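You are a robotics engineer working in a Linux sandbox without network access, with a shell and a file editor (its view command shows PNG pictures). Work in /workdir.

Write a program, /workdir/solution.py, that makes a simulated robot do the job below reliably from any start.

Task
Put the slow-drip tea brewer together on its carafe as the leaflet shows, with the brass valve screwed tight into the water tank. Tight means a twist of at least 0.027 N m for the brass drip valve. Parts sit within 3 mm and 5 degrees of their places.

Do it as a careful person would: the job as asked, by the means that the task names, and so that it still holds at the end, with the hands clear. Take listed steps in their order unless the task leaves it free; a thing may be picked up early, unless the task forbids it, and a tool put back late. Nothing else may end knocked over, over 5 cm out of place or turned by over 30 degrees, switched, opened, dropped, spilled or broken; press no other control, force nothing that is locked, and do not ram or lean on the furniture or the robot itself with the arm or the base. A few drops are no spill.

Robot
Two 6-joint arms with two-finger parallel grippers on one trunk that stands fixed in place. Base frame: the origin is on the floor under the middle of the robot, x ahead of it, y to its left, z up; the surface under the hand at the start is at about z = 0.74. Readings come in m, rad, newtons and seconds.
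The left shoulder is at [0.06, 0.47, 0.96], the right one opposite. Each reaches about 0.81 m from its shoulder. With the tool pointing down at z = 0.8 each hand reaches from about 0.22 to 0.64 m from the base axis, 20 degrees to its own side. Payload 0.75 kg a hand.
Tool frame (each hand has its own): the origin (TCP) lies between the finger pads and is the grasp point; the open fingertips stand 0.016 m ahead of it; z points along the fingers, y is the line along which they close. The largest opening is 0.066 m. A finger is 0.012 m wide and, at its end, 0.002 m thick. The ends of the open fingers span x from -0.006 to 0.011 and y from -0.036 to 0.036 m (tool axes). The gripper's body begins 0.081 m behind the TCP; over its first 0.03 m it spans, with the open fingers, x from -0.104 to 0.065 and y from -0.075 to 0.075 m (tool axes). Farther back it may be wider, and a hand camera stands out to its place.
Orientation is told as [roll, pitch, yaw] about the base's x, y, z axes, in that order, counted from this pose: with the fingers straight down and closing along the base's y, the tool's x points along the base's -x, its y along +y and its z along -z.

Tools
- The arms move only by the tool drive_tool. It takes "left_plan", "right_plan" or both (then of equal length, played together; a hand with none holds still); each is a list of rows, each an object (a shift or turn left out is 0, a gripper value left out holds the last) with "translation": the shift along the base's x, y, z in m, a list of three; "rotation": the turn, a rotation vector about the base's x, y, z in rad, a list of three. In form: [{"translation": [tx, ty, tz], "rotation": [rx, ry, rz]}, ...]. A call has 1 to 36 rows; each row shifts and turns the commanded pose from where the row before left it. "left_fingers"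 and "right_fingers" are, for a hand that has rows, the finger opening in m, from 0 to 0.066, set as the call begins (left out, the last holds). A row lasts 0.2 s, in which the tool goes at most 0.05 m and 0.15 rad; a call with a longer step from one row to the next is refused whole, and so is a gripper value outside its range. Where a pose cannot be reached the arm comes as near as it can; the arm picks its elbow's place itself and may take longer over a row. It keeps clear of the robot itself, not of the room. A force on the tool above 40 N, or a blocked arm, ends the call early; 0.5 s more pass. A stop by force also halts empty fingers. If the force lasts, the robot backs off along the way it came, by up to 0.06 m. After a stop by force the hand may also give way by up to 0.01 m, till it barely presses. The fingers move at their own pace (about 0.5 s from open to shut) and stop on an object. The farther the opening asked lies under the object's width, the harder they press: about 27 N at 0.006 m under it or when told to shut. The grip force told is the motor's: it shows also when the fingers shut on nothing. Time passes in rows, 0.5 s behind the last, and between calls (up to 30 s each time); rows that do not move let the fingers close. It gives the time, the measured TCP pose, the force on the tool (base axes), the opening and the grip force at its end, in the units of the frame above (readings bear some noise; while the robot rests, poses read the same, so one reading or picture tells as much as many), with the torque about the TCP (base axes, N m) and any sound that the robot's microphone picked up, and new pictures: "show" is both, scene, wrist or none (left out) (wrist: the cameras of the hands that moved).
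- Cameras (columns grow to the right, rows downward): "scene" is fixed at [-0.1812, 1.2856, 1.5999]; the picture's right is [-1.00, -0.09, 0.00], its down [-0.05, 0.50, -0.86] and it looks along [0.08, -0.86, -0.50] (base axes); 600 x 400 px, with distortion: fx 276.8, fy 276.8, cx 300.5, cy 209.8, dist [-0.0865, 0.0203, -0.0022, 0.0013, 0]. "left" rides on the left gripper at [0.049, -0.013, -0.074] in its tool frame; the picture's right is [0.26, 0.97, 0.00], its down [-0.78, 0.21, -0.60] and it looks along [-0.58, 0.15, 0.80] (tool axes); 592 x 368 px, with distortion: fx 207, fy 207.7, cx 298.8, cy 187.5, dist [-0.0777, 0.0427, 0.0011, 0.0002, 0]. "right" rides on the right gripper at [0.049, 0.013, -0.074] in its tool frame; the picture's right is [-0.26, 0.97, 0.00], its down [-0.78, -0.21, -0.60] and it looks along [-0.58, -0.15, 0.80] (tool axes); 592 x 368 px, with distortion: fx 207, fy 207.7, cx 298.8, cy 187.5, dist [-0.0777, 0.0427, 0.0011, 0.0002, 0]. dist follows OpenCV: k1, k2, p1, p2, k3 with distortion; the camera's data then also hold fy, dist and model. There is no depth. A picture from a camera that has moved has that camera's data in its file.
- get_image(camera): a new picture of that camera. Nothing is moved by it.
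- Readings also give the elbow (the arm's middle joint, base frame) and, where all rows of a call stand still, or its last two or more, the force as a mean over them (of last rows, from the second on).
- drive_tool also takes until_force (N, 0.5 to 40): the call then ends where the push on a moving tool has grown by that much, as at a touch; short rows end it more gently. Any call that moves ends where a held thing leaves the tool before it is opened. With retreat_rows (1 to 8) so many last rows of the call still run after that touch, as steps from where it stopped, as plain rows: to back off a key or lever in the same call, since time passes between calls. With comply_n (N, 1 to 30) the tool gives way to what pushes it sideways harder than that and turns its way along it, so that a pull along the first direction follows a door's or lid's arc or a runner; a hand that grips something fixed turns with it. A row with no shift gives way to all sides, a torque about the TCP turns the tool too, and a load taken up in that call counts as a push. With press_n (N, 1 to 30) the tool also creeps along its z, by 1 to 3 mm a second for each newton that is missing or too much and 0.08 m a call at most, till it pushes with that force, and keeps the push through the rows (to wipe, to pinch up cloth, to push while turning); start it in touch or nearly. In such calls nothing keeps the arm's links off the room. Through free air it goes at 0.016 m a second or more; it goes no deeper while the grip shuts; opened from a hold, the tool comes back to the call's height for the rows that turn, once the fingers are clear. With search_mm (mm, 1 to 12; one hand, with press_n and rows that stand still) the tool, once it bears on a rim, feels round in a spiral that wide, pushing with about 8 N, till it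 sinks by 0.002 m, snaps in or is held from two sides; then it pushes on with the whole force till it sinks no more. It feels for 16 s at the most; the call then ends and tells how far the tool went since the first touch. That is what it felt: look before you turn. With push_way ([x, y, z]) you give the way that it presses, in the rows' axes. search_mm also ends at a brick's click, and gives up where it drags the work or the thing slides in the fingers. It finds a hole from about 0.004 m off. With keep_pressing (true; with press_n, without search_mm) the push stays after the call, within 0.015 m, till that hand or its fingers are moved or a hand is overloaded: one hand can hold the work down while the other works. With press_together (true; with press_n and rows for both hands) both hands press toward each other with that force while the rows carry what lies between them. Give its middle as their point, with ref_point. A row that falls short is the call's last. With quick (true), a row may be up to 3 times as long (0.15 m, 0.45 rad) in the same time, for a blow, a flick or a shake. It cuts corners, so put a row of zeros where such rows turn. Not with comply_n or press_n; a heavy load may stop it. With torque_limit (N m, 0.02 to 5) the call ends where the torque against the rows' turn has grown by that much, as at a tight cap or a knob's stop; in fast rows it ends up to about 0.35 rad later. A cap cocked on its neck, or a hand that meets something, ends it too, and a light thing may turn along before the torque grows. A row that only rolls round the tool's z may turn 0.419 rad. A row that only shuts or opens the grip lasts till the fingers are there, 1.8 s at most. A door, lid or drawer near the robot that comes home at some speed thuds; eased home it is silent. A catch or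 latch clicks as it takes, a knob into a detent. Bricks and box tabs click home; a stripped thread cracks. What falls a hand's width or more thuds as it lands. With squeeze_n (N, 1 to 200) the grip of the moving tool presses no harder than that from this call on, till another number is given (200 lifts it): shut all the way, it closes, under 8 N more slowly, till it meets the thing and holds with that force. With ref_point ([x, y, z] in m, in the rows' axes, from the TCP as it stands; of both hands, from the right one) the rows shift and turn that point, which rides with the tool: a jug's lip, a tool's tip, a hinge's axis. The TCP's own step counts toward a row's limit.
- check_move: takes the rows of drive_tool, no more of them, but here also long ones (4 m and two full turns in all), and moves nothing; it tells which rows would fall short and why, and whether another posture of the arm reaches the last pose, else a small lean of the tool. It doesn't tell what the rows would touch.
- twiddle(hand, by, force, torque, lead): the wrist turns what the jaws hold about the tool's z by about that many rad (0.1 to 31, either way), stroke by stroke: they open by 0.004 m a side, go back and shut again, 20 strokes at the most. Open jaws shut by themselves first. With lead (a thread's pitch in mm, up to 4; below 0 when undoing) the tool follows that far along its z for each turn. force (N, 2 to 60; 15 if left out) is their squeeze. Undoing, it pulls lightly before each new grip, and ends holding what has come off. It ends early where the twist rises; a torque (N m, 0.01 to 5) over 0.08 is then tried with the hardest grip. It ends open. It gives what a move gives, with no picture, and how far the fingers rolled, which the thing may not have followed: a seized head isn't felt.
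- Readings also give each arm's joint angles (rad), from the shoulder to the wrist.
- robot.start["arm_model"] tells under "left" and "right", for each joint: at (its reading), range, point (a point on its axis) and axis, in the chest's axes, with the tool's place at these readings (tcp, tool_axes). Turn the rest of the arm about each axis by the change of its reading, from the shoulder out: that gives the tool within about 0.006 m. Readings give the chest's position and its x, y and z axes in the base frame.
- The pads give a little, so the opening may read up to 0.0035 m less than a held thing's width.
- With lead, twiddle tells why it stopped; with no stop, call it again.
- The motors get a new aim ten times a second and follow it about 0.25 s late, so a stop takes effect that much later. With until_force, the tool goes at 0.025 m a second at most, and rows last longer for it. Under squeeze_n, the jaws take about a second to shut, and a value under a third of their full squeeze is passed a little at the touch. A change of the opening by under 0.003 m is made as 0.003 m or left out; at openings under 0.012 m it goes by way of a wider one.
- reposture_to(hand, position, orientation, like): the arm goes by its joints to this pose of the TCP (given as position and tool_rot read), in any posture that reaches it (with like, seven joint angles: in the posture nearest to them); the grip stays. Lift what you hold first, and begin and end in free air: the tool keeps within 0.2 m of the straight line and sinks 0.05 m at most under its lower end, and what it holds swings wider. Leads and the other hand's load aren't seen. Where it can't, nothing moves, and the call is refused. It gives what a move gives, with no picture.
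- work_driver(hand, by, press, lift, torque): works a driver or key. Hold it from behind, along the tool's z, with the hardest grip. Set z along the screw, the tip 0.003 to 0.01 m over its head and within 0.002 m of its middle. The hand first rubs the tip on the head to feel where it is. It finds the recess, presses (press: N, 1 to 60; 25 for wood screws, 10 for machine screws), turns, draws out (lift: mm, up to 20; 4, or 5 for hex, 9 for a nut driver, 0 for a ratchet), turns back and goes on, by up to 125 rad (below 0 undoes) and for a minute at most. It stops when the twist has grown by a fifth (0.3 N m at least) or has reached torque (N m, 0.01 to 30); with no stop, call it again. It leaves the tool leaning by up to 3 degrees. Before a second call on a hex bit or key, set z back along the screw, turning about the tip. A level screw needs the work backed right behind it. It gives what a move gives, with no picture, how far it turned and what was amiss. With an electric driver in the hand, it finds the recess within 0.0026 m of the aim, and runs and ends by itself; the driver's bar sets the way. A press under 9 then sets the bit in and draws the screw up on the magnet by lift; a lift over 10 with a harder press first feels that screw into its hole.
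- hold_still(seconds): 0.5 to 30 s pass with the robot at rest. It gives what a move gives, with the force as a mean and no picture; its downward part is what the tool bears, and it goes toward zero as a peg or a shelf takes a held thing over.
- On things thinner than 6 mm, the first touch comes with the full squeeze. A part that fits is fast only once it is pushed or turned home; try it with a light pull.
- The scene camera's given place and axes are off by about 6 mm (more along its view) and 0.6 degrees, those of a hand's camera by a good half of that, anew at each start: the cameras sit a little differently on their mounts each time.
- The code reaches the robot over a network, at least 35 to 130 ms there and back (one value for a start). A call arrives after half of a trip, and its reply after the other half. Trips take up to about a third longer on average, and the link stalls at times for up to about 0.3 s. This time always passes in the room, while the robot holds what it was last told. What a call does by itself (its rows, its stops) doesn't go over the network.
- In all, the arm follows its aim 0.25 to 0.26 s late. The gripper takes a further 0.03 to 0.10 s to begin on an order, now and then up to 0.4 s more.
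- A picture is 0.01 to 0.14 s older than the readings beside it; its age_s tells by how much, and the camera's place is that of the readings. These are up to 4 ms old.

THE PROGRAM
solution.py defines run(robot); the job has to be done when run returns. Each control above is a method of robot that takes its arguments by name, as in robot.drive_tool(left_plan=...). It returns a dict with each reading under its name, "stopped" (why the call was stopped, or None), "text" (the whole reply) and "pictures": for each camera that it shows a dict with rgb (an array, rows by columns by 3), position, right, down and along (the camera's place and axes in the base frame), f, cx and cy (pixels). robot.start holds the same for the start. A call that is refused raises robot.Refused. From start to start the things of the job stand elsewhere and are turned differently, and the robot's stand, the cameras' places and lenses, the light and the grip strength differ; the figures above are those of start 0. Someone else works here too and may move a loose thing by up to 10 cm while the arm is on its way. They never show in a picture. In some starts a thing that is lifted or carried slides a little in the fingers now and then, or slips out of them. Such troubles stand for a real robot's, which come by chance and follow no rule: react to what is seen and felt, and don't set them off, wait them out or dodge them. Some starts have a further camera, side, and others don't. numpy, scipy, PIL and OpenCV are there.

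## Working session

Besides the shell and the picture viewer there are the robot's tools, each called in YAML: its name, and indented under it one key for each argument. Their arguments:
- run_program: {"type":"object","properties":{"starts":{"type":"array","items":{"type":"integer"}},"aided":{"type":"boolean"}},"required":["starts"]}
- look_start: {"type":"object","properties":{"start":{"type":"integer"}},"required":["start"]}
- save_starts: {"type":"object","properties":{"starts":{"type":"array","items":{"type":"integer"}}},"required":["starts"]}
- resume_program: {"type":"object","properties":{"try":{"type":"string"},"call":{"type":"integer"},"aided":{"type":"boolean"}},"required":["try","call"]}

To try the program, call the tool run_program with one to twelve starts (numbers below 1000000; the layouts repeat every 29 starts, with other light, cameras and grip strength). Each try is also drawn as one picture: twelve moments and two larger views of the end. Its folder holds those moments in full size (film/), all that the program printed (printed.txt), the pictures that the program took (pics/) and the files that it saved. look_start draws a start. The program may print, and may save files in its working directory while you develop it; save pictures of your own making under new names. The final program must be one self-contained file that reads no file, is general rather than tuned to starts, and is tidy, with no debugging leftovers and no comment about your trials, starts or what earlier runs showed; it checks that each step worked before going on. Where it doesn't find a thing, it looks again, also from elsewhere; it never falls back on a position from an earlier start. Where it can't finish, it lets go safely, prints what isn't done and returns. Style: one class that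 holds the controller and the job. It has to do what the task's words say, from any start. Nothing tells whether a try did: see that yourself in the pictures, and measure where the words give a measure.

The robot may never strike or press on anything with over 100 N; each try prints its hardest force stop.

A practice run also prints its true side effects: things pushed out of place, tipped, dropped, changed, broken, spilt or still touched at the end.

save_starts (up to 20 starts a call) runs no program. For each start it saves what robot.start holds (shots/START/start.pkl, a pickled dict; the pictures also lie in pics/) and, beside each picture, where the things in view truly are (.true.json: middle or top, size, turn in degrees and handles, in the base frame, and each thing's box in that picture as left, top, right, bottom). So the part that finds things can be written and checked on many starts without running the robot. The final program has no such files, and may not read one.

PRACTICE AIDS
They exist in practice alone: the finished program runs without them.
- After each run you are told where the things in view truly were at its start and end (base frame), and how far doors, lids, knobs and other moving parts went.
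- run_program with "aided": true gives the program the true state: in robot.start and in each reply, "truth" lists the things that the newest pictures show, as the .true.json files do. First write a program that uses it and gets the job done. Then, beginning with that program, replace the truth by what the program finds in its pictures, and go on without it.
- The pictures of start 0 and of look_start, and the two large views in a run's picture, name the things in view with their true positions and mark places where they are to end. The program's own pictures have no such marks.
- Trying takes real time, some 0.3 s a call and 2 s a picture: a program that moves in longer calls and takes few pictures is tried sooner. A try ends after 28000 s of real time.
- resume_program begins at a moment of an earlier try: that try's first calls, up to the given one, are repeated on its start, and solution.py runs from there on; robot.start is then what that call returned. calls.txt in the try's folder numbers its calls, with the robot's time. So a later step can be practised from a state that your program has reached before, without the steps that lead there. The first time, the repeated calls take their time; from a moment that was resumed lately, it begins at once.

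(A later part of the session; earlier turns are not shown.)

```bash
cd /workdir; ls src dev; wc -l src/*; cat src/a_head.py
```

```text
dev:
an1.py
an10.py
an11.py
an12.py
an13.py
an14.py
an2.py
an3.py
an4.py
an5.py
an6.py
an7.py
an8.py
an9.py
base.py
cal0.pkl
cal11.pkl
cam.py
e1.py
e10.py
e11.py
e12.py
e13.py
e14.py
e15.py
e16.py
e17.py
e18.py
e2.py
e3.py
e4.py
e5.py
e6.py
e7.py
e8.py
e9.py
eng.py
fing.pkl
fingfit.pkl
h.py
idx.py
kin.py
layouts.py
mkres.py
mont.py
obs0.pkl
p1.py
p10.py
p11.py
p12.py
p13.py
p14.py
p2.py
p3.py
p4.py
p5.py
p6.py
p7.py
p8.py
p9.py
poses0.pkl
show.py
v1.py
v2.py
x1.py
x10.py
x2.py
x3.py
x4.py
x5.py
x6.py
x7.py
x8.py
x9.py

src:
a_head.py
b_move.py
c_see.py
d_fit.py
e_find.py
f_plan.py
g_job.py
  214 src/a_head.py
  143 src/b_move.py
   69 src/c_see.py
  165 src/d_fit.py
   49 src/e_find.py
  182 src/f_plan.py
  189 src/g_job.py
 1011 total
"""Stacks the slow-drip tea brewer on its carafe and screws the valve in.

Lengths are in metres and angles in radians, except in the tables marked mm.
A pose is a pair (position, rotation matrix) in the base frame.
"""
from types import SimpleNamespace

import cv2
import numpy as np
from numpy.linalg import norm
from scipy.optimize import least_squares
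from scipy.spatial.transform import Rotation

MM = 0.001
UP = np.array([0.0, 0.0, 1.0])
TABLE = 0.74

# The arms.
HANDS = ("left", "right")
SHOULDER = {"left": np.array([0.06, 0.47, 0.96]), "right": np.array([0.06, -0.47, 0.96])}
UPPER_ARM, ELBOW_OFFSET, FOREARM, WRIST = 0.3, 0.0595, 0.3, 0.1998
FINGERS_DOWN = np.diag([-1.0, 1.0, -1.0])
OPEN = 0.066
FRICTION_BAND = np.array([2.7, 19, 7.7, 2.1, 3.3, 2.3]) * 1e-3     # how far each joint trails its aim
STIFFNESS = np.array([200, 280])                            # of shoulder and elbow, N m / rad

# Outline of a finger near its tip (mm, tool frame, y from the inner face).
FINGER_EDGES = (((-2.1, 0.1, 13.2), (-17.2, 4.3, -27.7), 24),
                ((6.3, 0.0, 15.4), (1.2, -0.1, 15.2), 5),
                ((13.7, 13.7, -11.6), (8.8, 2.9, 13.2), 20))
FINGER_HULL = ((-1.1, 0, 15.3), (8.2, 0, 15.4), (8.2, 1.7, 15.4), (-24, 6, -46), (-20, 6, -75),
               (17.4, 21.7, -30), (26, 6, -46), (26, 30, -46), (24, 32, -68))
# Points on the hand for keeping it clear (mm, tool frame, one side; fingers from the inner face).
FINGER_POINTS = ((-1, 2, 15), (8, 2, 15), (-7, 9, 0), (11, 9, 0), (-13, 15, -15), (14, 15, -15),
                 (-18, 22, -30), (17, 22, -30), (-24, 30, -46), (28, 30, -46), (28, 4, -46),
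                 (-24, 42, -65), (28, 42, -65))
BODY_POINTS = ((-45, 75, -81), (0, 75, -81), (35, 75, -81), (-45, 75, -111), (35, 75, -111),
               (-60, 45, -81), (-104, 35, -81), (-104, 0, -81), (-70, 0, -81), (-104, 35, -130),
               (45, 45, -81), (65, 32, -74), (65, 0, -74), (65, 32, -115), (65, 0, -115),
               (40, 30, -150), (40, 30, -190), (0, 45, -150), (0, 45, -190), (-40, 30, -170))
MOUNT_DOUBT = np.array([0.004, 0.004, 0.006, 0.005, 0.005, 0.005])

# The hand cameras: place (mm) and turn (degrees about x, y, z) in the tool frame.
CAMERA = {"left": ((48.5, -13, -74), (-36.66, 0, 75.15)),
          "right": ((48.5, 13, -74), (-36.66, 0, 104.85))}
PINCH = np.array([3, 0, 9]) * MM      # the middle of the pads near the fingertips

# The parts in the leaflet's order (mm from the foot): the radius that is gripped, the
# height of the grip, the whole height, and how far the foot sinks into the part below.
PARTS = {"carafe": (26.5, 85, 88, 0), "collar": (29, 20, 26, 10), "chamber": (28, 44, 58, 12),
         "basket": (28, 40, 46, 32), "plate": (28, 15, 21, 7), "tank": (28, 56, 70, 10),
         "valve": (8, 93, 104, 0), "lid": (29, 14.5, 19, 7)}
# How the parts look (mm). Walls are (radius, bottom, top), circles (radius, height, the half
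# that shows). Two weights follow: for any edge there, and for the tint's rise outward across it.
NEAR, WHOLE, FAR = 1, 0, -1
GLASS = ("carafe", "chamber", "tank")
PALE, RED, YELLOW = (0.5, -0.8, 0.5), (1, -0.7, -0.3), (0.5, 0.5, -1)
TINTS = {"plate": RED, "lid": RED, "valve": YELLOW}
WALLS = {
    "carafe": ((27.6, 77, 88, 0.4, -0.4), (44.7, 8, 45, 0.5, 0)),
    "collar": ((28.9, 11, 25.3, 0.8, 0),),
    "chamber": ((27.9, 13, 58, 0.6, 0),),
    "basket": ((28, 32, 46, 0.6, -0.3), (22.7, 2, 32, 0.3, 0)),
    "plate": ((28, 7, 21, 0.5, -0.7),),
    "tank": ((28.2, 11, 70, 0.6, 0),),
    "valve": ((8, 85, 103, 0.6, -0.6), (2.5, 15, 84, 0.2, -0.5), (8, 11, 13, 0.4, -0.6)),
    "lid": ((29, 7, 18.5, 0.6, -0.6),)}
CIRCLES = {
    "carafe": ((27.6, 88, WHOLE, 0.5, -0.6), (24.4, 87.7, WHOLE, 0.6, 0.6), (41.4, 4.3, FAR, 0.5, -0.5),
               (43.5, -0.5, NEAR, 0.5, -0.3)),
    "collar": ((28.9, 25.3, WHOLE, 1, 0), (28.7, 10.7, NEAR, 0.7, 0.2), (19.2, 26, WHOLE, 0.3, 0.1),
               (17.3, 24.3, WHOLE, 0.6, 0.4), (17.3, 0.5, FAR, 0.7, 0)),
    "chamber": ((27.7, 57.8, WHOLE, 0.5, -0.5), (25, 56.9, WHOLE, 0.5, 0.6), (25.1, 16.1, FAR, 0.5, -0.6),
                (11.9, 15.7, WHOLE, 0.5, 0.6), (28.1, 12.6, NEAR, 0.6, -0.4)),
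    "basket": ((28, 46, WHOLE, 0.6, -0.5), (23.6, 45, WHOLE, 0.7, 0.5), (28, 31.8, NEAR, 0.7, 0)),
    "plate": ((28, 21.1, FAR, 0.6, -0.6), (28, 21.2, NEAR, 0.7, -0.3), (27.9, 6.4, NEAR, 0.4, -0.7),
              (23.4, 21.1, WHOLE, 0.5, -0.2), (21.9, 19.3, WHOLE, 0.5, -0.5), (21.7, 4.3, FAR, 0.5, 0.4)),
    "tank": ((28, 70.1, WHOLE, 0.5, -0.5), (25.2, 69.3, WHOLE, 0.5, 0.5), (28.6, 49.9, WHOLE, 0.8, 0),
             (28.5, 53.9, WHOLE, 0.8, 0), (25.5, 13.1, FAR, 0.5, -0.5), (8.6, 13.5, WHOLE, 0.6, 0.5),
             (28.3, 10.1, NEAR, 0.6, -0.4)),
    "valve": ((6.6, 103.7, FAR, 0.5, -0.8), (6.5, 104.6, NEAR, 0.4, -0.2), (7.2, 84, NEAR, 0.4, -0.6),
              (8, 11.3, WHOLE, 0.4, -0.7)),
    "lid": ((29, 18.2, FAR, 0.6, -0.6), (29, 18.6, NEAR, 0.7, -0.3), (28.9, 7.2, NEAR, 0.5, -0.6),
            (9.6, 19.1, WHOLE, 1, 0), (9.1, 3.6, FAR, 0.4, 0.3))}
# Colours against the table's (log red / green, log blue / green, log green): mean and spread.
COLOURS = {"table": ((0, 0, -0.3), (0.04, 0.035, 1)), "glass": ((0.09, 0.07, 0.05), (0.04, 0.035, 0.4)),
           "black": ((0.15, 0.1, -0.9), (0.05, 0.05, 0.55)), "flowers": ((0.17, 0.4, -0.8), (0.08, 0.18, 0.7)),
           "copper": ((0.6, -0.35, -0.3), (0.2, 0.2, 0.6)), "bamboo": ((0.25, -0.2, 0.1), (0.14, 0.15, 0.45)),
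           "brass": ((0.35, -0.7, -0.4), (0.15, 0.25, 0.7))}
# What shows of each part from above: a ring of one colour (inner and outer radius, height; mm).
PATCHES = {"carafe": ("glass", 0, 39, 4), "collar": ("black", 17, 28, 22), "chamber": ("glass", 12, 26, 14),
           "basket": ("flowers", 0, 19, 36), "plate": ("copper", 0, 26, 16), "tank": ("glass", 10, 26, 12),
           "valve": ("bamboo", 9, 26, 10), "lid": ("bamboo", 11, 27, 18)}
CELL = 0.005
GROUND = np.stack(np.meshgrid(np.arange(0.12, 0.9, CELL), np.arange(-0.6, 0.7, CELL), [0], indexing="ij"), -1)[:, :, 0]
VALVE_SEAT = 174.5          # the valve's foot where its thread takes hold (mm)
# How far above its seat a part clears the tower, and where it first could touch it (mm).
RISE = {"collar": 28, "chamber": 30, "basket": 48, "plate": 25, "tank": 28, "valve": 78, "lid": 58}
ENTRY = {"collar": 10, "chamber": 12, "basket": 32, "plate": 7, "tank": 10, "valve": 8, "lid": 45}
CARAFE_SWEEP = 0.078        # the carafe's radius with its handle, whichever way that points
STANDOFF = 0.05             # how far the hand stands back along its fingers to look at a part
STROKE = 2.5                # the wrist turns the valve from minus this angle to plus it
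TWIST = 0.065               # N m; well over what counts as tight
LEANS = (0, 0.15, 0.3, 0.42, 0.54, 0.64, 0.74)
JOINT_RANGE = np.array([[-2, -1.2, 0.5, -1.2, 0.25, -2.7], [2, 1.2, 2.6, 1.2, 2.1, 2.7]])


def turn(vector):
    return Rotation.from_rotvec(vector).as_matrix()


def turn_between(a, b):
    return Rotation.from_matrix(b @ a.T).as_rotvec()


def about(axis, angle):
    i, j = (axis + 1) % 3, (axis + 2) % 3
    matrix = np.zeros(np.shape(angle) + (3, 3))
    matrix[..., axis, axis] = 1
    matrix[..., i, i] = matrix[..., j, j] = np.cos(angle)
    matrix[..., j, i], matrix[..., i, j] = np.sin(angle), -np.sin(angle)
    return matrix


def about_y(angle):
    return about(1, angle)


def about_z(angle):
    return about(2, angle)


def unit(vectors):
    return vectors / (norm(vectors, axis=-1, keepdims=True) + 1e-12)


def attitude(heading, lean=0.0, roll=0.0):
    """The tool's rotation with the fingers leaning from straight down toward a heading."""
    return about_z(heading) @ about_y(-lean) @ FINGERS_DOWN @ about_z(roll)


def heading_to(hand, point):
    x, y = point[:2] - SHOULDER[hand][:2]
    return np.arctan2(y, x)


def forward(hand, q):
    """The tool's pose at the joint angles q, for one set of angles or for many."""
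    upper = about_z(q[..., 0]) @ about_y(q[..., 1])
    fore = upper @ about_y(q[..., 2])
    tool = fore @ about_z(q[..., 3]) @ about_y(q[..., 4]) @ about_z(q[..., 5])
    wrist = SHOULDER[hand] + upper @ [ELBOW_OFFSET, 0, UPPER_ARM] + FOREARM * fore[..., 2]
    return wrist + WRIST * tool[..., 2], tool


def inverse(hand, position, rotation):
    """The joint angles (elbow up) for poses; out of reach the elbow comes out straight."""
    upper, offset = np.hypot(UPPER_ARM, ELBOW_OFFSET), np.arctan2(ELBOW_OFFSET, UPPER_ARM)
    x, y, z = np.moveaxis(position - WRIST * rotation[..., 2] - SHOULDER[hand], -1, 0)
    cosine = (x * x + y * y + z * z - upper ** 2 - FOREARM ** 2) / (2 * upper * FOREARM)
    bend = np.arccos(np.clip(cosine, -1, 1))
    waist = np.arctan2(y, x)
    lift = np.arctan2(np.hypot(x, y), z) - offset
    lift = lift - np.arctan2(FOREARM * np.sin(bend), upper + FOREARM * np.cos(bend))
    m = about_y(-lift - bend - offset) @ about_z(-waist) @ rotation
    return np.stack([waist, lift, bend + offset, np.arctan2(m[..., 1, 2], m[..., 0, 2]),
                     np.arccos(np.clip(m[..., 2, 2], -1, 1)), np.arctan2(m[..., 2, 1], -m[..., 2, 0])], -1)


def project(view, points):
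    """Pixels of points in a view; what the camera cannot see lands outside the picture."""
    local = (points - view.position) @ view.axes
    depth = np.maximum(local[..., 2], 0.002)
    x, y = local[..., 0] / depth, local[..., 1] / depth
    k1, k2, p1, p2, k3 = view.dist
    r2 = np.minimum(x * x + y * y, 3.2)
    scale = 1 + r2 * (k1 + r2 * (k2 + r2 * k3))
    u = x * scale + 2 * p1 * x * y + p2 * (r2 + 2 * x * x)
    v = y * scale + p1 * (r2 + 2 * y * y) + 2 * p2 * x * y
    return np.stack([u, v], -1) * view.focal + view.centre


def project_edges(view, points, tangents):
    """Pixels of points on edges, and the edges' normals in the picture."""
    pixels = project(view, points)
    along = unit(project(view, points + 1e-4 * tangents) - pixels)
    return pixels, along[..., ::-1] * [-1, 1]


def sample(image, pixels):
    """The image's values between its pixels, and zero outside it."""
    flat = pixels.reshape(-1, 2).astype(np.float32)
    count = len(flat)
    flat = np.vstack([flat, np.zeros((1024 - count % 1024, 2), np.float32)]).reshape(-1, 1024, 2)
    values = cv2.remap(image, flat, None, cv2.INTER_LINEAR)
    return values.reshape(flat.size // 2, -1)[:count].reshape(pixels.shape[:-1] + image.shape[2:])


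def lattice(*axes):
    return np.stack(np.meshgrid(*axes, indexing="ij"), -1).reshape(-1, len(axes))


def upright(name, foot):
    return SimpleNamespace(name=name, foot=foot, axis=UP)


class Mishap(Exception):
    """A step went wrong, and another try may put it right."""


class Trouble(Exception):
    """The job cannot go on."""
```

```bash
cd /workdir; cat src/b_move.py src/c_see.py
```

```text
class Brewer:
    """The controller of both arms and the job."""

    def __init__(self, robot):
        self.robot = robot
        self.now = robot.start
        self.arms = {hand: self.new_arm(hand) for hand in HANDS}
        self.feet, self.missing, self.built = {}, set(), []

    def new_arm(self, hand):
        return SimpleNamespace(
            aim=self.reading(hand),             # the commanded pose
            offsets=np.zeros(6),                # true joint angles less the read ones
            mount=np.zeros(6),                  # shift and turn of the camera on the hand
            trail=np.zeros((6, 2)),             # per joint: sag and friction beyond the usual
            doubt=np.array([np.diag([0.003, 0.15 * band]) ** 2 for band in FRICTION_BAND]),
            way=np.zeros(6),                    # the way that each joint last went
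            anchored=False, views=[], load=None)

    # ------------------------------------------------------------------ moving

    def reading(self, hand):
        rotation = Rotation.from_euler("xyz", self.now[hand + "_tool_rot"]).as_matrix()
        return np.array(self.now[hand + "_position"]), rotation @ FINGERS_DOWN

    def joints(self, hand):
        return inverse(hand, *self.reading(hand)) + self.arms[hand].offsets

    def pose(self, hand):
        return forward(hand, self.joints(hand))

    def gap(self, hand):
        return self.now[hand + "_finger_gap"]

    def drive(self, hand, aims, fingers=None, **options):
        """Sends the commanded pose through these poses, one row each."""
        arm, rows = self.arms[hand], []
        position, rotation = arm.aim
        for next_position, next_rotation in aims:
            shift, spin = next_position - position, turn_between(rotation, next_rotation)
            parts = int(max(norm(shift) / 0.048, norm(spin) / 0.145)) + 1
            shift, spin = np.round(shift / parts, 4), np.round(spin / parts, 3)
            rows += [{"translation": list(shift), "rotation": list(spin)}] * parts
            position, rotation = position + parts * shift, turn(parts * spin) @ rotation
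        arm.aim = position, rotation
        if fingers is not None:
            options[hand + "_fingers"] = fingers
        for first in range(0, len(rows), 36):
            self.now = self.robot.drive_tool(**{hand + "_plan": rows[first:first + 36]}, **options)
            if self.now["stopped"] or any("out of reach" in key for key in self.now):
                for side, each in self.arms.items():
                    each.aim, each.way, each.anchored = self.reading(side), np.zeros(6), False
                return False
        return True

    def trail(self, hand, q):
        """How far the joints' aims must lead them at q: (sag, friction band)."""
        reach = ELBOW_OFFSET * np.cos(q[1]) + UPPER_ARM * np.sin(q[1]) + FOREARM * np.sin(q[1] + q[2])
        sag = np.array([0, 2 - 56 * reach, -7, 0, -5.3 * np.sin(q[1] + q[2] + q[4]), 0]) * 1e-3
        band = FRICTION_BAND * [1, 0.4 + 1.5 * reach, 1, 1, 1, 1]
        return np.array([sag, band]) + self.arms[hand].trail.T

    def anchor(self, hand):
        """Makes the commanded pose known by giving it outright; only in free air."""
        arm, q = self.arms[hand], inverse(hand, *self.reading(hand))
        position, rotation = forward(hand, q + self.trail(hand, q)[0])
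        position = np.round(position, 4)
        angles = np.round(Rotation.from_matrix(rotation @ FINGERS_DOWN).as_euler("xyz"), 3)
        self.now = self.robot.reposture_to(hand=hand, position=list(position), orientation=list(angles),
                                           like=list(self.now[hand + "_joint angles"]))
        arm.aim = position, Rotation.from_euler("xyz", angles).as_matrix() @ FINGERS_DOWN
        arm.way, arm.anchored = np.zeros(6), True

    def follow(self, hand, path, learn=True, **options):
        """Leads the joints along a path, aiming ahead of each by its sag and friction."""
        arm, aims = self.arms[hand], []
        start = last = self.joints(hand)
        run = np.zeros(6)
        for q in path:
            sag, band = self.trail(hand, q)
            way = np.where(abs(q - last) > 0.001, np.sign(q - last), arm.way)
            if (abs(way - arm.way) * band).max() > 0.012 and not aims:
                aims.append(last + sag + (arm.way + 0.75 * (way - arm.way)) * band)
            run = np.where(way == arm.way, run, 0) + abs(q - last)
            aims.append(q + sag + way * band)
            arm.way, last = way, q
        done = self.drive(hand, [forward(hand, q - arm.offsets) for q in aims], **options)
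        if done and learn:
            self.learn_trail(arm, last - self.joints(hand), run, norm((last - start)[:3]))
        return done

    def learn_trail(self, arm, missed, run, travel):
        """One Kalman step per joint on its sag and its friction band."""
        for j in np.flatnonzero(run > 0.001):
            arm.doubt[j] += np.diag([0.0005 + 0.004 * min(travel, 1), 0.0002]) ** 2
            weights = np.array([1.0, arm.way[j]])
            gain = arm.doubt[j] @ weights / (weights @ arm.doubt[j] @ weights + 0.0035 ** 2)
            arm.trail[j] += gain * np.clip(missed[j], -0.008, 0.008)
            arm.doubt[j] -= np.outer(gain, weights @ arm.doubt[j])

    def line(self, hand, position, rotation, step=0.015, **options):
        """Moves the tool straight to a pose."""
        start, axes = self.pose(hand)
        spin = turn_between(axes, rotation)
        count = int(max(norm(position - start) / step, norm(spin) / 0.1)) + 1
        path = [inverse(hand, start + t * (position - start), turn(t * spin) @ axes)
                for t in np.arange(1, count + 1) / count]
        return self.follow(hand, path, **options)

    def swing(self, hand, position, rotation):
        """Moves to a pose with all joints turning evenly."""
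        start, end = self.joints(hand), inverse(hand, position, rotation)
        count = int(max(abs(end - start)[:3].max() / 0.07, abs(end - start).max() / 0.12)) + 1
        return self.follow(hand, np.linspace(start, end, count + 1)[1:])

    def settle(self, hand, position, rotation, point=np.zeros(3), across=0.9 * MM, height=2.5 * MM):
        """Corrects until a point that rides with the tool is where the pose would put it."""
        for _ in range(5):
            at, axes = self.pose(hand)
            miss = at + axes @ point - position - rotation @ point
            if norm(miss[:2]) < across and abs(miss[2]) < height:
                return
            self.line(hand, position + UP * miss[2] * (abs(miss[2]) < height), rotation)

    def fingers(self, hand, opening):
        self.drive(hand, [self.arms[hand].aim] * 3, fingers=opening)
        return self.gap(hand)

    def bear(self, hand, force):
        """Makes the soft arm press straight down with about this force, or not at all."""
        arm, q = self.arms[hand], inverse(hand, *self.reading(hand))
        sag, band = self.trail(hand, q)
        levers = (forward(hand, q)[0][2] - forward(hand, q + 1e-4 * np.eye(6))[0][:, 2]) / 1e-4
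        aim = q + sag
        aim[1:3] += force * levers[1:3] / STIFFNESS + [band[1] * (force > 0), 0]
        arm.way = np.zeros(6)
        self.drive(hand, zip(*forward(hand, np.linspace(inverse(hand, *arm.aim), aim, 3)[1:])))

    def roll(self, hand, angle, step, **options):
        """Turns the last joint alone to this angle."""
        start = inverse(hand, *self.arms[hand].aim)
        path = np.linspace(start, np.r_[start[:5], angle], int(abs(angle - start[5]) / step) + 2)
        return self.drive(hand, zip(*forward(hand, path[1:])), **options)
    # ------------------------------------------------------------------ seeing

    def mount(self, hand, error=None):
        """The camera's pose in the tool frame."""
        error = self.arms[hand].mount if error is None else error
        place, angles = CAMERA[hand]
        axes = Rotation.from_euler("xyz", angles, degrees=True).as_matrix()
        return np.array(place) * MM + axes @ error[:3], axes @ turn(error[3:])

    def look(self, hand, tag=None):
        """A new picture from a hand's camera, taken at rest."""
        self.drive(hand, [self.arms[hand].aim])
        picture = self.robot.get_image(camera=hand)["pictures"][hand]
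        view = SimpleNamespace(
            hand=hand, rgb=picture["rgb"], gap=self.gap(hand), features={},
            q=inverse(hand, *self.reading(hand)), dist=picture.get("dist", np.zeros(5)),
            focal=np.array([picture["f"], picture.get("fy", picture["f"])]),
            centre=np.array([picture["cx"], picture["cy"]]))
        self.place_view(view)
        return view

    def place_view(self, view):
        """Gives a view its camera's pose by the present calibration, and masks the fingers."""
        view.tool = position, rotation = forward(view.hand, view.q + self.arms[view.hand].offsets)
        shift, axes = self.mount(view.hand)
        view.position, view.axes = position + rotation @ shift, rotation @ axes
        view.free = np.zeros(view.rgb.shape[:2], np.float32)
        view.free[3:-3, 3:-3] = 1
        for side in (1, -1):
            hull = (np.array(FINGER_HULL) * MM + [0, view.gap / 2, 0]) * [1, side, 1]
            pixels = project(view, position + hull @ rotation.T)
            cv2.fillConvexPoly(view.free, cv2.convexHull(np.round(pixels).astype(np.int32)), 0)
        view.free = cv2.erode(view.free, np.ones((5, 5)))

    def fit_fingers(self, hand, views):
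        """Finds how the camera sits on the hand from the outline of the open fingers."""
        image = np.exp(np.mean([np.log(v.rgb.mean(2) + 15) for v in views], 0)).astype(np.float32)
        points, tangents = [], []
        for side in (1, -1):
            for start, end, count in FINGER_EDGES:
                edge = (np.linspace(start, end, count) * MM + [0, views[0].gap / 2, 0]) * [1, side, 1]
                points.append(edge)
                tangents.append(np.tile(side * unit(edge[-1] - edge[0]), (count, 1)))
        points, tangents = np.vstack(points), np.vstack(tangents)

        def outline(error, shifts=0):
            camera = SimpleNamespace(**vars(views[0]))
            camera.position, camera.axes = self.mount(hand, error)
            return project_edges(camera, points - shifts, tangents)

        def step(blur, pixels, normals):
            smooth = cv2.GaussianBlur(image, (0, 0), blur)
            return sample(smooth, pixels + 1.3 * blur * normals) - sample(smooth, pixels - 1.3 * blur * normals)

        across, along = np.arange(-12, 12.1, 1.5) * MM, np.arange(-18, 18.1, 2) * MM
        shifts = lattice(across, across, along)
        scores = step(2.0, *outline(np.zeros(6), (shifts @ self.mount(hand, np.zeros(6))[1].T)[:, None]))
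        error = np.r_[shifts[np.minimum(scores, 30).mean(1).argmax()], 0, 0, 0]
        for span in (5, 2):
            pixels, normals = outline(error)
            offsets = np.arange(-span, span + 0.01, 0.125)
            profile = step(0.8, pixels[:, None] + offsets[:, None] * normals[:, None], normals[:, None])
            found = pixels + offsets[profile.argmax(1), None] * normals
            error = least_squares(
                lambda e: np.r_[((outline(e)[0] - found) * normals).sum(1) / 0.5, e / MOUNT_DOUBT],
                error, x_scale=MOUNT_DOUBT, loss="soft_l1").x
        self.arms[hand].mount = self.arms[hand].mount_seen = error
        return np.median(abs(((outline(error)[0] - found) * normals).sum(1)))
```

```bash
cd /workdir; cat src/d_fit.py src/e_find.py
```

```text
    @staticmethod
    def features(view, name, blur):
        """Per pixel, by direction: how marked an edge is, and how the picture gets less green."""
        tint = TINTS.get(name, PALE)
        if (tint, blur) not in view.features:
            def slopes(image):
                return [cv2.Sobel(image, -1, dx, 1 - dx, ksize=1) * (blur / 1.4) for dx in (1, 0)]

            def against_surround(size, floor):
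                return view.free / (cv2.GaussianBlur(size, (0, 0), 2 + 1.5 * blur) + floor)

            smooth = cv2.GaussianBlur(view.rgb.astype(np.float32), (0, 0), blur)
            dx, dy = slopes(smooth)
            size = np.sqrt((dx * dx + dy * dy).sum(2)) + 1e-6
            edge = np.array([(dx * dx - dy * dy).sum(2), 2 * (dx * dy).sum(2)]) / size * against_surround(size, 3)
            pale = np.array(slopes(np.log(smooth + 15) @ np.float32(tint)))
            view.features[tint, blur] = np.dstack([*edge, *(pale * against_surround(np.hypot(*pale), 0.01))])
        return view.features[tint, blur]

    @staticmethod
    def hidden(points, eye, body):
        """Whether a part stands between each point and the eye."""
        rays, start = eye - points, points - body.foot
        rise, height = rays @ body.axis, start @ body.axis
        rays, start = rays - rise[:, None] * body.axis, start - height[:, None] * body.axis
        nearest = -(rays * start).sum(1) / ((rays * rays).sum(1) + 1e-12)
        behind = np.zeros(len(points), bool)
        for radius, bottom, top in np.array(WALLS[body.name])[:, :3] * MM + [-0.0004, 0.0004, -0.0004]:
            ends = np.sort((np.array([[bottom], [top]]) - height) / (rise + 1e-12), axis=0)
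            along = np.clip(nearest, np.maximum(ends[0], 0), ends[1])
            behind |= (ends[1] > 0) & (ends[0] < 1) & (norm(start + along[:, None] * rays, axis=1) < radius)
        return behind

    def outline(self, view, body, screens=(), spacing=3.0):
        """The visible edge points of a part, their normals in the picture and their weights."""
        eye = view.position - body.foot
        front = eye - (eye @ body.axis) * body.axis
        apart, front = norm(front), unit(front)
        side = np.cross(body.axis, front)
        points, outward, tangents, weights = [], [], [], []
        for radius, height, half, *weight in CIRCLES[body.name]:
            count = 4 * int(np.pi * radius / spacing / 2 + 2)
            angle = (np.arange(count)[:, None] + 0.5) * 2 * np.pi / count
            angle = angle[half * (np.cos(angle[:, 0]) - radius * MM / apart) >= 0]
            out = np.cos(angle) * front + np.sin(angle) * side
            points.append((radius * out + height * body.axis) * MM)
            outward.append(out), tangents.append(np.cross(body.axis, out)), weights.append([weight] * len(out))
        for radius, bottom, top, *weight in WALLS[body.name]:
            cosine = radius * MM / apart
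            heights = np.arange(bottom + 1, top, spacing * max(1, norm(eye) / apart))[:, None]
            for sign in (1, -1) if cosine < 0.95 else ():
                out = np.tile(cosine * front + sign * np.sqrt(1 - cosine ** 2) * side, (len(heights), 1))
                points.append((radius * out + heights * body.axis) * MM)
                outward.append(out), tangents.append(0 * out + body.axis), weights.append([weight] * len(out))
        points, outward, tangents = body.foot + np.vstack(points), np.vstack(outward), np.vstack(tangents)
        weights = np.array([w for group in weights for w in group])
        shown = np.ones(len(points), bool)
        for screen in screens:
            if screen.name not in GLASS:
                shown &= ~self.hidden(points + 0.003 * unit(screen.foot - points), view.position, screen)
        if body.name not in GLASS:
            height, radius = (points - body.foot) @ body.axis, norm(np.cross(points - body.foot, body.axis), axis=1)
            inside = (radius < 0.026) & (body.name != "valve") & (abs(tangents @ body.axis) < 0.5)
            shown &= inside | ~self.hidden(points, view.position, body)
            for bore, lip, *_ in np.array(CIRCLES[body.name]) * MM:
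                rays = (view.position - points) * ((lip - height) / (eye @ body.axis - height))[:, None]
                shown &= ~inside | (lip < height + MM) | (norm(np.cross(points + rays - body.foot, body.axis), axis=1) < bore)
        pixels, normals = project_edges(view, points, tangents)
        normals *= np.sign(((project(view, points + 1e-4 * outward) - pixels) * normals).sum(1))[:, None]
        x, y = normals.T
        weights = np.c_[x * x - y * y, 2 * x * y, x, y] * weights[:, [0, 0, 1, 1]]
        return points[shown], normals[shown], weights[shown]

    def fit(self, view, body, ways, spans, doubts, screens=()):
        """The pose near a guess in which a part's outline matches the picture best.

        The part may shift along the first three of ways and turn about the others, as far as
        spans in the search and by about doubts in truth."""
        spans, doubts, tall = np.array(spans), np.array(doubts), PARTS[body.name][1] * MM

        def moved(x, points):
            pivot = body.foot + tall * body.axis
            spin = turn(x[..., 3:] @ ways[3:])
            return (pivot + x[..., :3] @ ways[:3])[..., None, :] + (points - pivot) @ np.swapaxes(spin, -1, -2)

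        def placed(x):
            foot, top = moved(x, np.array([body.foot, body.foot + body.axis]))
            return SimpleNamespace(name=body.name, foot=foot, axis=top - foot)

        def flow(x, points, normals):
            at = placed(x)
            arms = points - at.foot - tall * at.axis
            steps = [points + 1e-5 * way for way in ways[:3]] + [points + 1e-5 * np.cross(way, arms) for way in ways[3:]]
            return ((project(view, np.array(steps)) - project(view, points)) * normals).sum(-1).T / 1e-5

        points, normals, weights = self.outline(view, body, spacing=6)
        pace = np.sqrt((flow(0 * spans, points, normals) ** 2).mean(0))
        counts = np.round(spans * pace / 1.7).astype(int)
        trials = lattice(*[np.arange(-n, n + 1) * span / max(n, 1) for n, span in zip(counts, spans)])
        points, normals, weights = self.outline(view, body, screens, spacing=6)
        if len(points) < 10:
            return None
        scores = np.einsum("npk,pk->n", sample(self.features(view, body.name, 1.4), project(view, moved(trials, points))), weights)
        best = None
        for first in (True, False, False, False):
            x = 0 * spans if first else trials[scores.argmax()]
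            scores[norm((trials - x) * pace, axis=1) < 2.5] = -np.inf
            offsets = np.arange(-4, 4.1, 0.25)
            for width in (2, 1.3, 0.9, 0.6):
                points, normals, weights = self.outline(view, placed(x), screens)
                pixels, slope = project(view, points), flow(x, points, normals)
                near = sample(self.features(view, body.name, 0.7), pixels[:, None] + offsets[:, None] * normals[:, None])
                profile, step = np.einsum("pok,pk->po", near, weights), 0 * x
                for _ in range(5):
                    pull = np.maximum(profile, 0) ** 2 * np.exp(-0.5 * ((offsets - (slope @ step)[:, None]) / width) ** 2)
                    pull /= 2 * np.maximum(pull.sum(1, keepdims=True), 3 * width)
                    firmness = slope.T @ (pull.sum(1, keepdims=True) * slope) + np.diag(doubts ** -2.0)
                    step = np.linalg.solve(firmness, slope.T @ (pull @ offsets) - x / doubts ** 2)
                x = x + step
            found = placed(x)
            points, normals, weights = self.outline(view, found, screens)
            pixels, sizes = project(view, points), norm(weights[:, :2], axis=1) + norm(weights[:, 2:], axis=1)
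            match, free = (sample(self.features(view, body.name, 0.7), pixels) * weights).sum(), sample(view.free, pixels) @ sizes
            found.score, found.seen, found.shown, found.spread = match / (free + 10), free, free / (sizes.sum() + 1), np.linalg.inv(firmness)
            if best is None or found.score > best.score:
                best = found
        return best

    def calibrate(self, sightings, places, fixed=False):
        """Solves for the arms' joint offsets, the camera mounts and the places of the parts."""
        keys = list(places)
        height = np.array([places[k][2] for k in keys])
        groups = {}
        for hand in HANDS:
            own = [s for s in sightings if s.hand == hand]
            if own:
                groups[hand] = (np.array([s.q for s in own]), np.array([s.seen for s in own]), [keys.index(s.key) for s in own])

        def misses(x):
            spots = np.c_[x[24:].reshape(-1, 2), height]
            out = []
            for i, hand in enumerate(HANDS):
                offsets, error = x[12 * i:12 * i + 6], x[12 * i + 6:12 * i + 12]
                out += [offsets / 0.04, (error - self.arms[hand].mount_seen) / np.r_[[0.0005] * 3, [0.003] * 3]]
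                if hand in groups:
                    q, seen, which = groups[hand]
                    position, rotation = forward(hand, q + offsets)
                    shift, axes = self.mount(hand, error)
                    local = (np.einsum("ni,nij->nj", spots[which] - position, rotation) - shift) @ axes
                    far = norm(local, axis=1, keepdims=True)
                    out += [(np.cross(local, unit(seen)) / np.hypot(0.0005, 0.002 * far)).ravel(),
                            (norm(seen, axis=1) / far[:, 0] - 1) / 0.03]
            out.append((x[24:] - start[24:]) / (0.0003 if fixed else 0.05))
            return np.concatenate(out)

        start = np.concatenate([np.r_[a.offsets, a.mount] for a in self.arms.values()] + [places[k][:2] for k in keys])
        x = least_squares(misses, start, loss="soft_l1", x_scale=0.01, max_nfev=30).x
        x = least_squares(misses, x, loss="cauchy", f_scale=2, x_scale=0.01, max_nfev=30).x
        for i, arm in enumerate(self.arms.values()):
            arm.offsets, arm.mount = x[12 * i:12 * i + 6], x[12 * i + 6:12 * i + 12]
        for k, xy in zip(keys, x[24:].reshape(-1, 2)):
            places[k] = np.r_[xy, places[k][2]]
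        return misses(x)


    # ------------------------------------------------------------------ finding

    @staticmethod
    def likeness(view, colour):
        """How much each pixel has a colour, judged against the table's in the same picture."""
        if "hues" not in view.features:
            red, green, blue = np.log(cv2.GaussianBlur(view.rgb.astype(np.float32), (0, 0), 0.8) + 12).transpose(2, 0, 1)
            hues = np.dstack([red - green, blue - green, green])
            greenish = (hues[..., :2].max(2) < -0.02) & (hues[..., :2].sum(2) < -0.1) & (view.free > 0)
            view.features["hues"] = hues - (np.median(hues[greenish], 0) if greenish.any() else 0)
        if colour not in view.features:
            mean, spread = np.float32(COLOURS[colour])
            view.features[colour] = np.exp(-0.5 * (((view.features["hues"] - mean) / spread) ** 2).sum(2)) * view.free
        return view.features[colour]

    def spot(self, view, name, loose):
        """The likely sightings of a part that stands on the table; loose allows for a poorly known camera."""
        colour, inner, outer, height = PATCHES[name]
        floor = TABLE + 0.011 * (name == "valve")
        ground = GROUND + UP * (floor + height * MM)
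        pixels, rays = project(view, ground), ground - view.position
        radii = np.hypot(*np.mgrid[-14:15, -14:15]) * CELL / MM

        def ring(image, low, high):
            kernel = np.float32((radii >= low) & (radii <= high))
            return cv2.filter2D(sample(image, pixels), -1, kernel / kernel.sum())

        same, around = self.likeness(view, colour), ring(view.free, outer + 8, outer + 22) + 0.1
        fitness = ring(same, inner, outer) - ring(same, outer + 8, outer + 22) / around
        fitness *= ring(self.likeness(view, "table"), outer + 10, outer + 26) > 0.25 * around
        fitness *= (norm(rays, axis=-1) < 0.52) & (unit(rays)[..., 2] < -0.38) & (rays @ view.axes[:, 2] > 0.05)
        sightings = []
        for _ in range(4 if colour in ("glass", "bamboo") else 2):
            cell = np.unravel_index(fitness.argmax(), fitness.shape)
            strength, ray, far = fitness[cell], unit(rays[cell]), norm(rays[cell])
            if strength < 0.15:
                break
            fitness[norm(ground - ground[cell], axis=-1) < 0.05] = 0
            side = unit(np.cross(ray, view.axes[:, 1]))
            ways = np.array([side, np.cross(ray, side), ray, *np.eye(3)[:2]])
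            depth, tilt = (0.12 * far, 0.05) if loose else (0.02 * far, 0.015)
            found = self.fit(view, upright(name, GROUND[cell] + UP * floor), ways,
                             [0.01, 0.01, depth, 0, 0], [0.02, 0.02, depth, tilt, tilt])
            if found and found.shown > 0.75:
                found.view, found.strength = view, strength
                found.top = (found.foot + found.axis * PARTS[name][2] * MM - view.position) @ view.axes
                sightings.append(found)
        return sightings
```

```bash
cd /workdir; cat src/f_plan.py
```

```text
    # ------------------------------------------------------------------ planning

    @staticmethod
    def seat(name):
        """The height of a part's foot above the table once it is in the tower."""
        height = 0
        for below, (_, _, tall, sunk) in PARTS.items():
            if below == name:
                return (VALVE_SEAT if name == "valve" else height - sunk) * MM
            if below != "valve":
                height += tall - sunk

    @staticmethod
    def obstacles(feet, but=None):
        """The parts as upright cylinders: x, y, radius and top."""
        cylinders = [(0, 0, 0, 0)]
        for name, (x, y, z) in feet.items():
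            if name != but:
                cylinders.append((x, y, PARTS[name][0] * MM, z + PARTS[name][2] * MM))
                if name == "carafe":
                    cylinders.append((x, y, CARAFE_SWEEP, z + 0.078))
                if name == "valve":
                    cylinders.append((x, y, 0.036, z + 0.011))
        return np.array(cylinders)

    @staticmethod
    def slack(q):
        """How far joint angles are from the ends of their useful range."""
        return np.minimum(q - JOINT_RANGE[0], JOINT_RANGE[1] - q).min(-1)

    def clearance(self, hand, q, cylinders, load=None):
        """The least distance of the hand, the forearm and a held part from everything else."""
        side = np.vstack([np.array(FINGER_POINTS) * MM + [0, OPEN / 2, 0], np.array(BODY_POINTS) * MM])
        cloud = np.vstack([side, side * [1, -1, 1]])
        position, rotation = forward(hand, q)
        points = position[..., None, :] + cloud @ np.swapaxes(rotation, -1, -2)
        body = np.maximum(points[..., 0] - 0.16, points[..., 2] - 0.88).min(-1)
        table = points[..., 2:len(FINGER_POINTS), 2].min(-1) - TABLE + 0.02
        fore = (about_z(q[..., 0]) @ about_y(q[..., 1] + q[..., 2]))[..., None, :, 2]
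        wrist = (position - WRIST * rotation[..., 2])[..., None, :]
        blobs = [(points, 0, 0), (wrist - np.arange(0, 0.3, 0.04)[:, None] * fore, 0.04, 0.04)]
        if load is not None:
            radius = CARAFE_SWEEP if load.name == "carafe" else PARTS[load.name][0] * MM
            blobs.append(((position + rotation @ load.foot)[..., None, :], radius, 0))
        room = np.minimum(body, table)
        for centres, wide, deep in blobs:
            apart = norm(centres[..., None, :2] - cylinders[:, :2], axis=-1) - cylinders[:, 2] - wide
            room = np.minimum(room, np.maximum(apart, centres[..., None, 2] - deep - cylinders[:, 3]).min((-1, -2)))
        return room

    @staticmethod
    def grip_pose(name, foot, rotation):
        return foot + UP * PARTS[name][1] * MM - rotation @ (PINCH * [name != 'valve', 1, 1]), rotation

    def best_grip(self, hand, lean, name, foot, feet, rise):
        """The best way to hold a part at a place with this lean: (merit, rotation).

        The hand has to fit there, backed off along the fingers, and lifted by rise."""
        ahead = heading_to(hand, foot)
        swerves = np.arange(-2.4, 2.5, 0.3) if lean == 0 else np.arange(-0.75, 0.8, 0.15)
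        rotations = np.array([attitude(ahead + swerve, lean) for swerve in swerves])
        position = self.grip_pose(name, foot, rotations)[0][:, None]
        back = -rotations[:, None, :, 2] * STANDOFF
        ways = np.concatenate([0 * back, 0.5 * back, back, 0 * back + rise * UP], 1)
        q = inverse(hand, position + ways, rotations[:, None])
        room = self.clearance(hand, q, self.obstacles(feet, name)).min(1)
        slack = self.slack(q).min(1)
        merit = np.minimum(room, 0.03) - 0.004 * abs(swerves) * (1 + 2 * (lean > 0)) - 0.012 * lean
        merit -= 0.04 * np.maximum(0.2 - slack, 0)
        merit = np.where((slack > 0) & (room > 0.006), merit + 0.03, 0)
        return merit.max(), rotations[merit.argmax()]

    def plan_carry(self, name, feet, goal):
        """The best hand, lean and headings for carrying a part to a place, or None."""
        best = None
        for hand in HANDS:
            for lean in LEANS[:1] if name == "valve" else LEANS:
                pick = self.best_grip(hand, lean, name, feet[name], feet, 0.03)
                if pick[0] > (best.merit if best else 0):
                    rise = RISE[name] * MM if goal[2] > TABLE + 0.02 else 0.03
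                    put = self.best_grip(hand, lean, name, goal, feet, rise)
                    merit = min(pick[0], put[0]) - 0.002 * lean
                    if merit > (best.merit if best else 0):
                        best = SimpleNamespace(merit=merit, hand=hand, lean=lean, pick=pick[1], put=put[1])
        return best

    def route(self, hand, position, rotation):
        """The lowest clear joint path to a pose: up, across and down."""
        load = self.arms[hand].load
        cylinders = self.obstacles(self.feet, load.name if load else None)
        ends = [self.pose(hand), (position, rotation)]

        def riser(end, height, reach):
            at, axes = end
            wrist = at + UP * max(height - at[2], 0) - WRIST * axes[:, 2] - SHOULDER[hand]
            wrist[:2] *= min(1, np.sqrt(max(reach ** 2 - wrist[2] ** 2, 0.04)) / norm(wrist[:2]))
            top = SHOULDER[hand] + wrist + WRIST * axes[:, 2]
            t = np.linspace(0, 1, int(norm(top - at) / 0.025) + 2)[:, None]
            return inverse(hand, at + (top - at) * np.where([0, 0, 1], t, t * t), axes)

        best = None
        for cost, height, reach in sorted((h + 0.8 * (0.597 - r), h, r) for h in np.arange(0.8, 1.2, 0.03)
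                                          for r in (0.597, 0.55, 0.5, 0.45)):
            up, down = (riser(end, height, reach) for end in ends)
            turns = abs(down[-1] - up[-1])
            across = np.linspace(up[-1], down[-1], int(max(turns[:3].max() / 0.06, turns.max() / 0.12)) + 2)
            path = np.vstack([up, across[1:-1], down[::-1]])
            room = self.clearance(hand, path, cylinders, load)
            tool = forward(hand, path)[0]
            room = np.minimum(room, 0.62 + 0.45 * (tool[:, 2] - TABLE) - tool[:, 0] + (tool[:, 2] > 1.04))
            way = np.r_[0, np.cumsum(norm(np.diff(tool, axis=0), axis=1) + 0.05 * abs(np.diff(path[:, 5])))]
            wanted = np.minimum(np.minimum(room[0] + 0.3 * way, room[-1] + 0.3 * (way[-1] - way)) - 0.004, 0.03)
            spare = min((room - wanted).min(), self.slack(path[1:]).min() + 0.08)
            if best is None or spare > best[0]:
                best = spare, path
            if spare >= 0:
                break
        if best[0] < -0.015:
            raise Mishap(f"there is no clear way for the {hand} hand")
        return best[1][1:]

    def travel(self, hand, position, rotation):
        if not self.arms[hand].anchored:
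            self.anchor(hand)
        if not self.follow(hand, self.route(hand, position, rotation)):
            raise Mishap(f"the {hand} hand was stopped on its way: {self.now['stopped']}")

    def tower(self, site, name):
        """The feet of the parts that stand in the tower when this one's turn comes."""
        names = list(PARTS)
        return {n: np.r_[site, TABLE + self.seat(n)] for n in names[:names.index(name)]}

    def in_the_way(self, site):
        """The loose parts that have to leave before a tower is built there, and the job's cost."""
        blockers, cost = [], 0
        for name, foot in self.feet.items():
            if name == "carafe" and norm(foot[:2] - site) < 0.001:
                continue
            feet = {**self.feet, **self.tower(site, name)}
            plan = self.plan_carry(name, feet, np.r_[site, TABLE + self.seat(name)])
            apart = norm(foot[:2] - site)
            if name != "carafe" and apart < (0.122 if plan else 0.17):
                blockers.append(name)
            cost += 1 + 20 * (0.04 - plan.merit) if plan and name not in blockers else 2.6 + 99 * (name == "valve")
        return blockers, cost

    def choose_site(self):
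        """Where the tower will stand: the left hand must get above it, upright, with the valve."""
        left = SHOULDER["left"][:2]
        sites = [left + reach * np.array([np.cos(a), np.sin(a)])
                 for reach in (0.485, 0.44) for a in np.arange(-1.1, -0.2, 0.05)]
        sites = [s for s in sites if s[0] > self.table_edge + 0.065][::1]
        if norm(self.feet["carafe"][:2] - left) < 0.49:
            sites.append(self.feet["carafe"][:2])
        return min(sites, key=lambda site: self.in_the_way(site)[1])

    def free_spot(self, name):
        """A clear place on the table that the part can be brought to and from there to the tower."""
        others = np.array([foot[:2] for n, foot in self.feet.items() if n != name])
        spots = lattice(np.arange(self.table_edge + 0.06, 0.58, 0.025), np.arange(-0.33, 0.46, 0.025))
        room = norm(spots[:, None] - others, axis=-1).min(1)
        room = np.minimum(room, norm(spots - self.feet["carafe"][:2], axis=1) - 0.03 + (name == "carafe"))
        room = np.minimum(room, norm(spots - self.site, axis=1) - 0.06)
        price = norm(spots - self.feet[name][:2], axis=1) - 3 * np.minimum(room, 0.13)
        best = None
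        for spot in [spots[i] for i in np.argsort(price) if room[i] > 0.09][:80]:
            foot = np.r_[spot, TABLE]
            onward = self.plan_carry(name, {**self.feet, **self.tower(self.site, name), name: foot},
                                     np.r_[self.site, TABLE + self.seat(name)])
            there = onward and self.plan_carry(name, self.feet, foot)
            if there:
                merit = onward.merit + min(there.merit, 0.045)
                if best is None or merit > best[0] + 0.002:
                    best = merit, foot
                if merit > 0.085:
                    break
        if best:
            return best[1]
        for i in np.argsort(norm(spots - self.site, axis=1) - np.minimum(room, 0.13)):
            if room[i] > 0.09 and self.plan_carry(name, self.feet, np.r_[spots[i], TABLE]):
                return np.r_[spots[i], TABLE]
        raise Mishap(f"there is no free place for the {name}")
```

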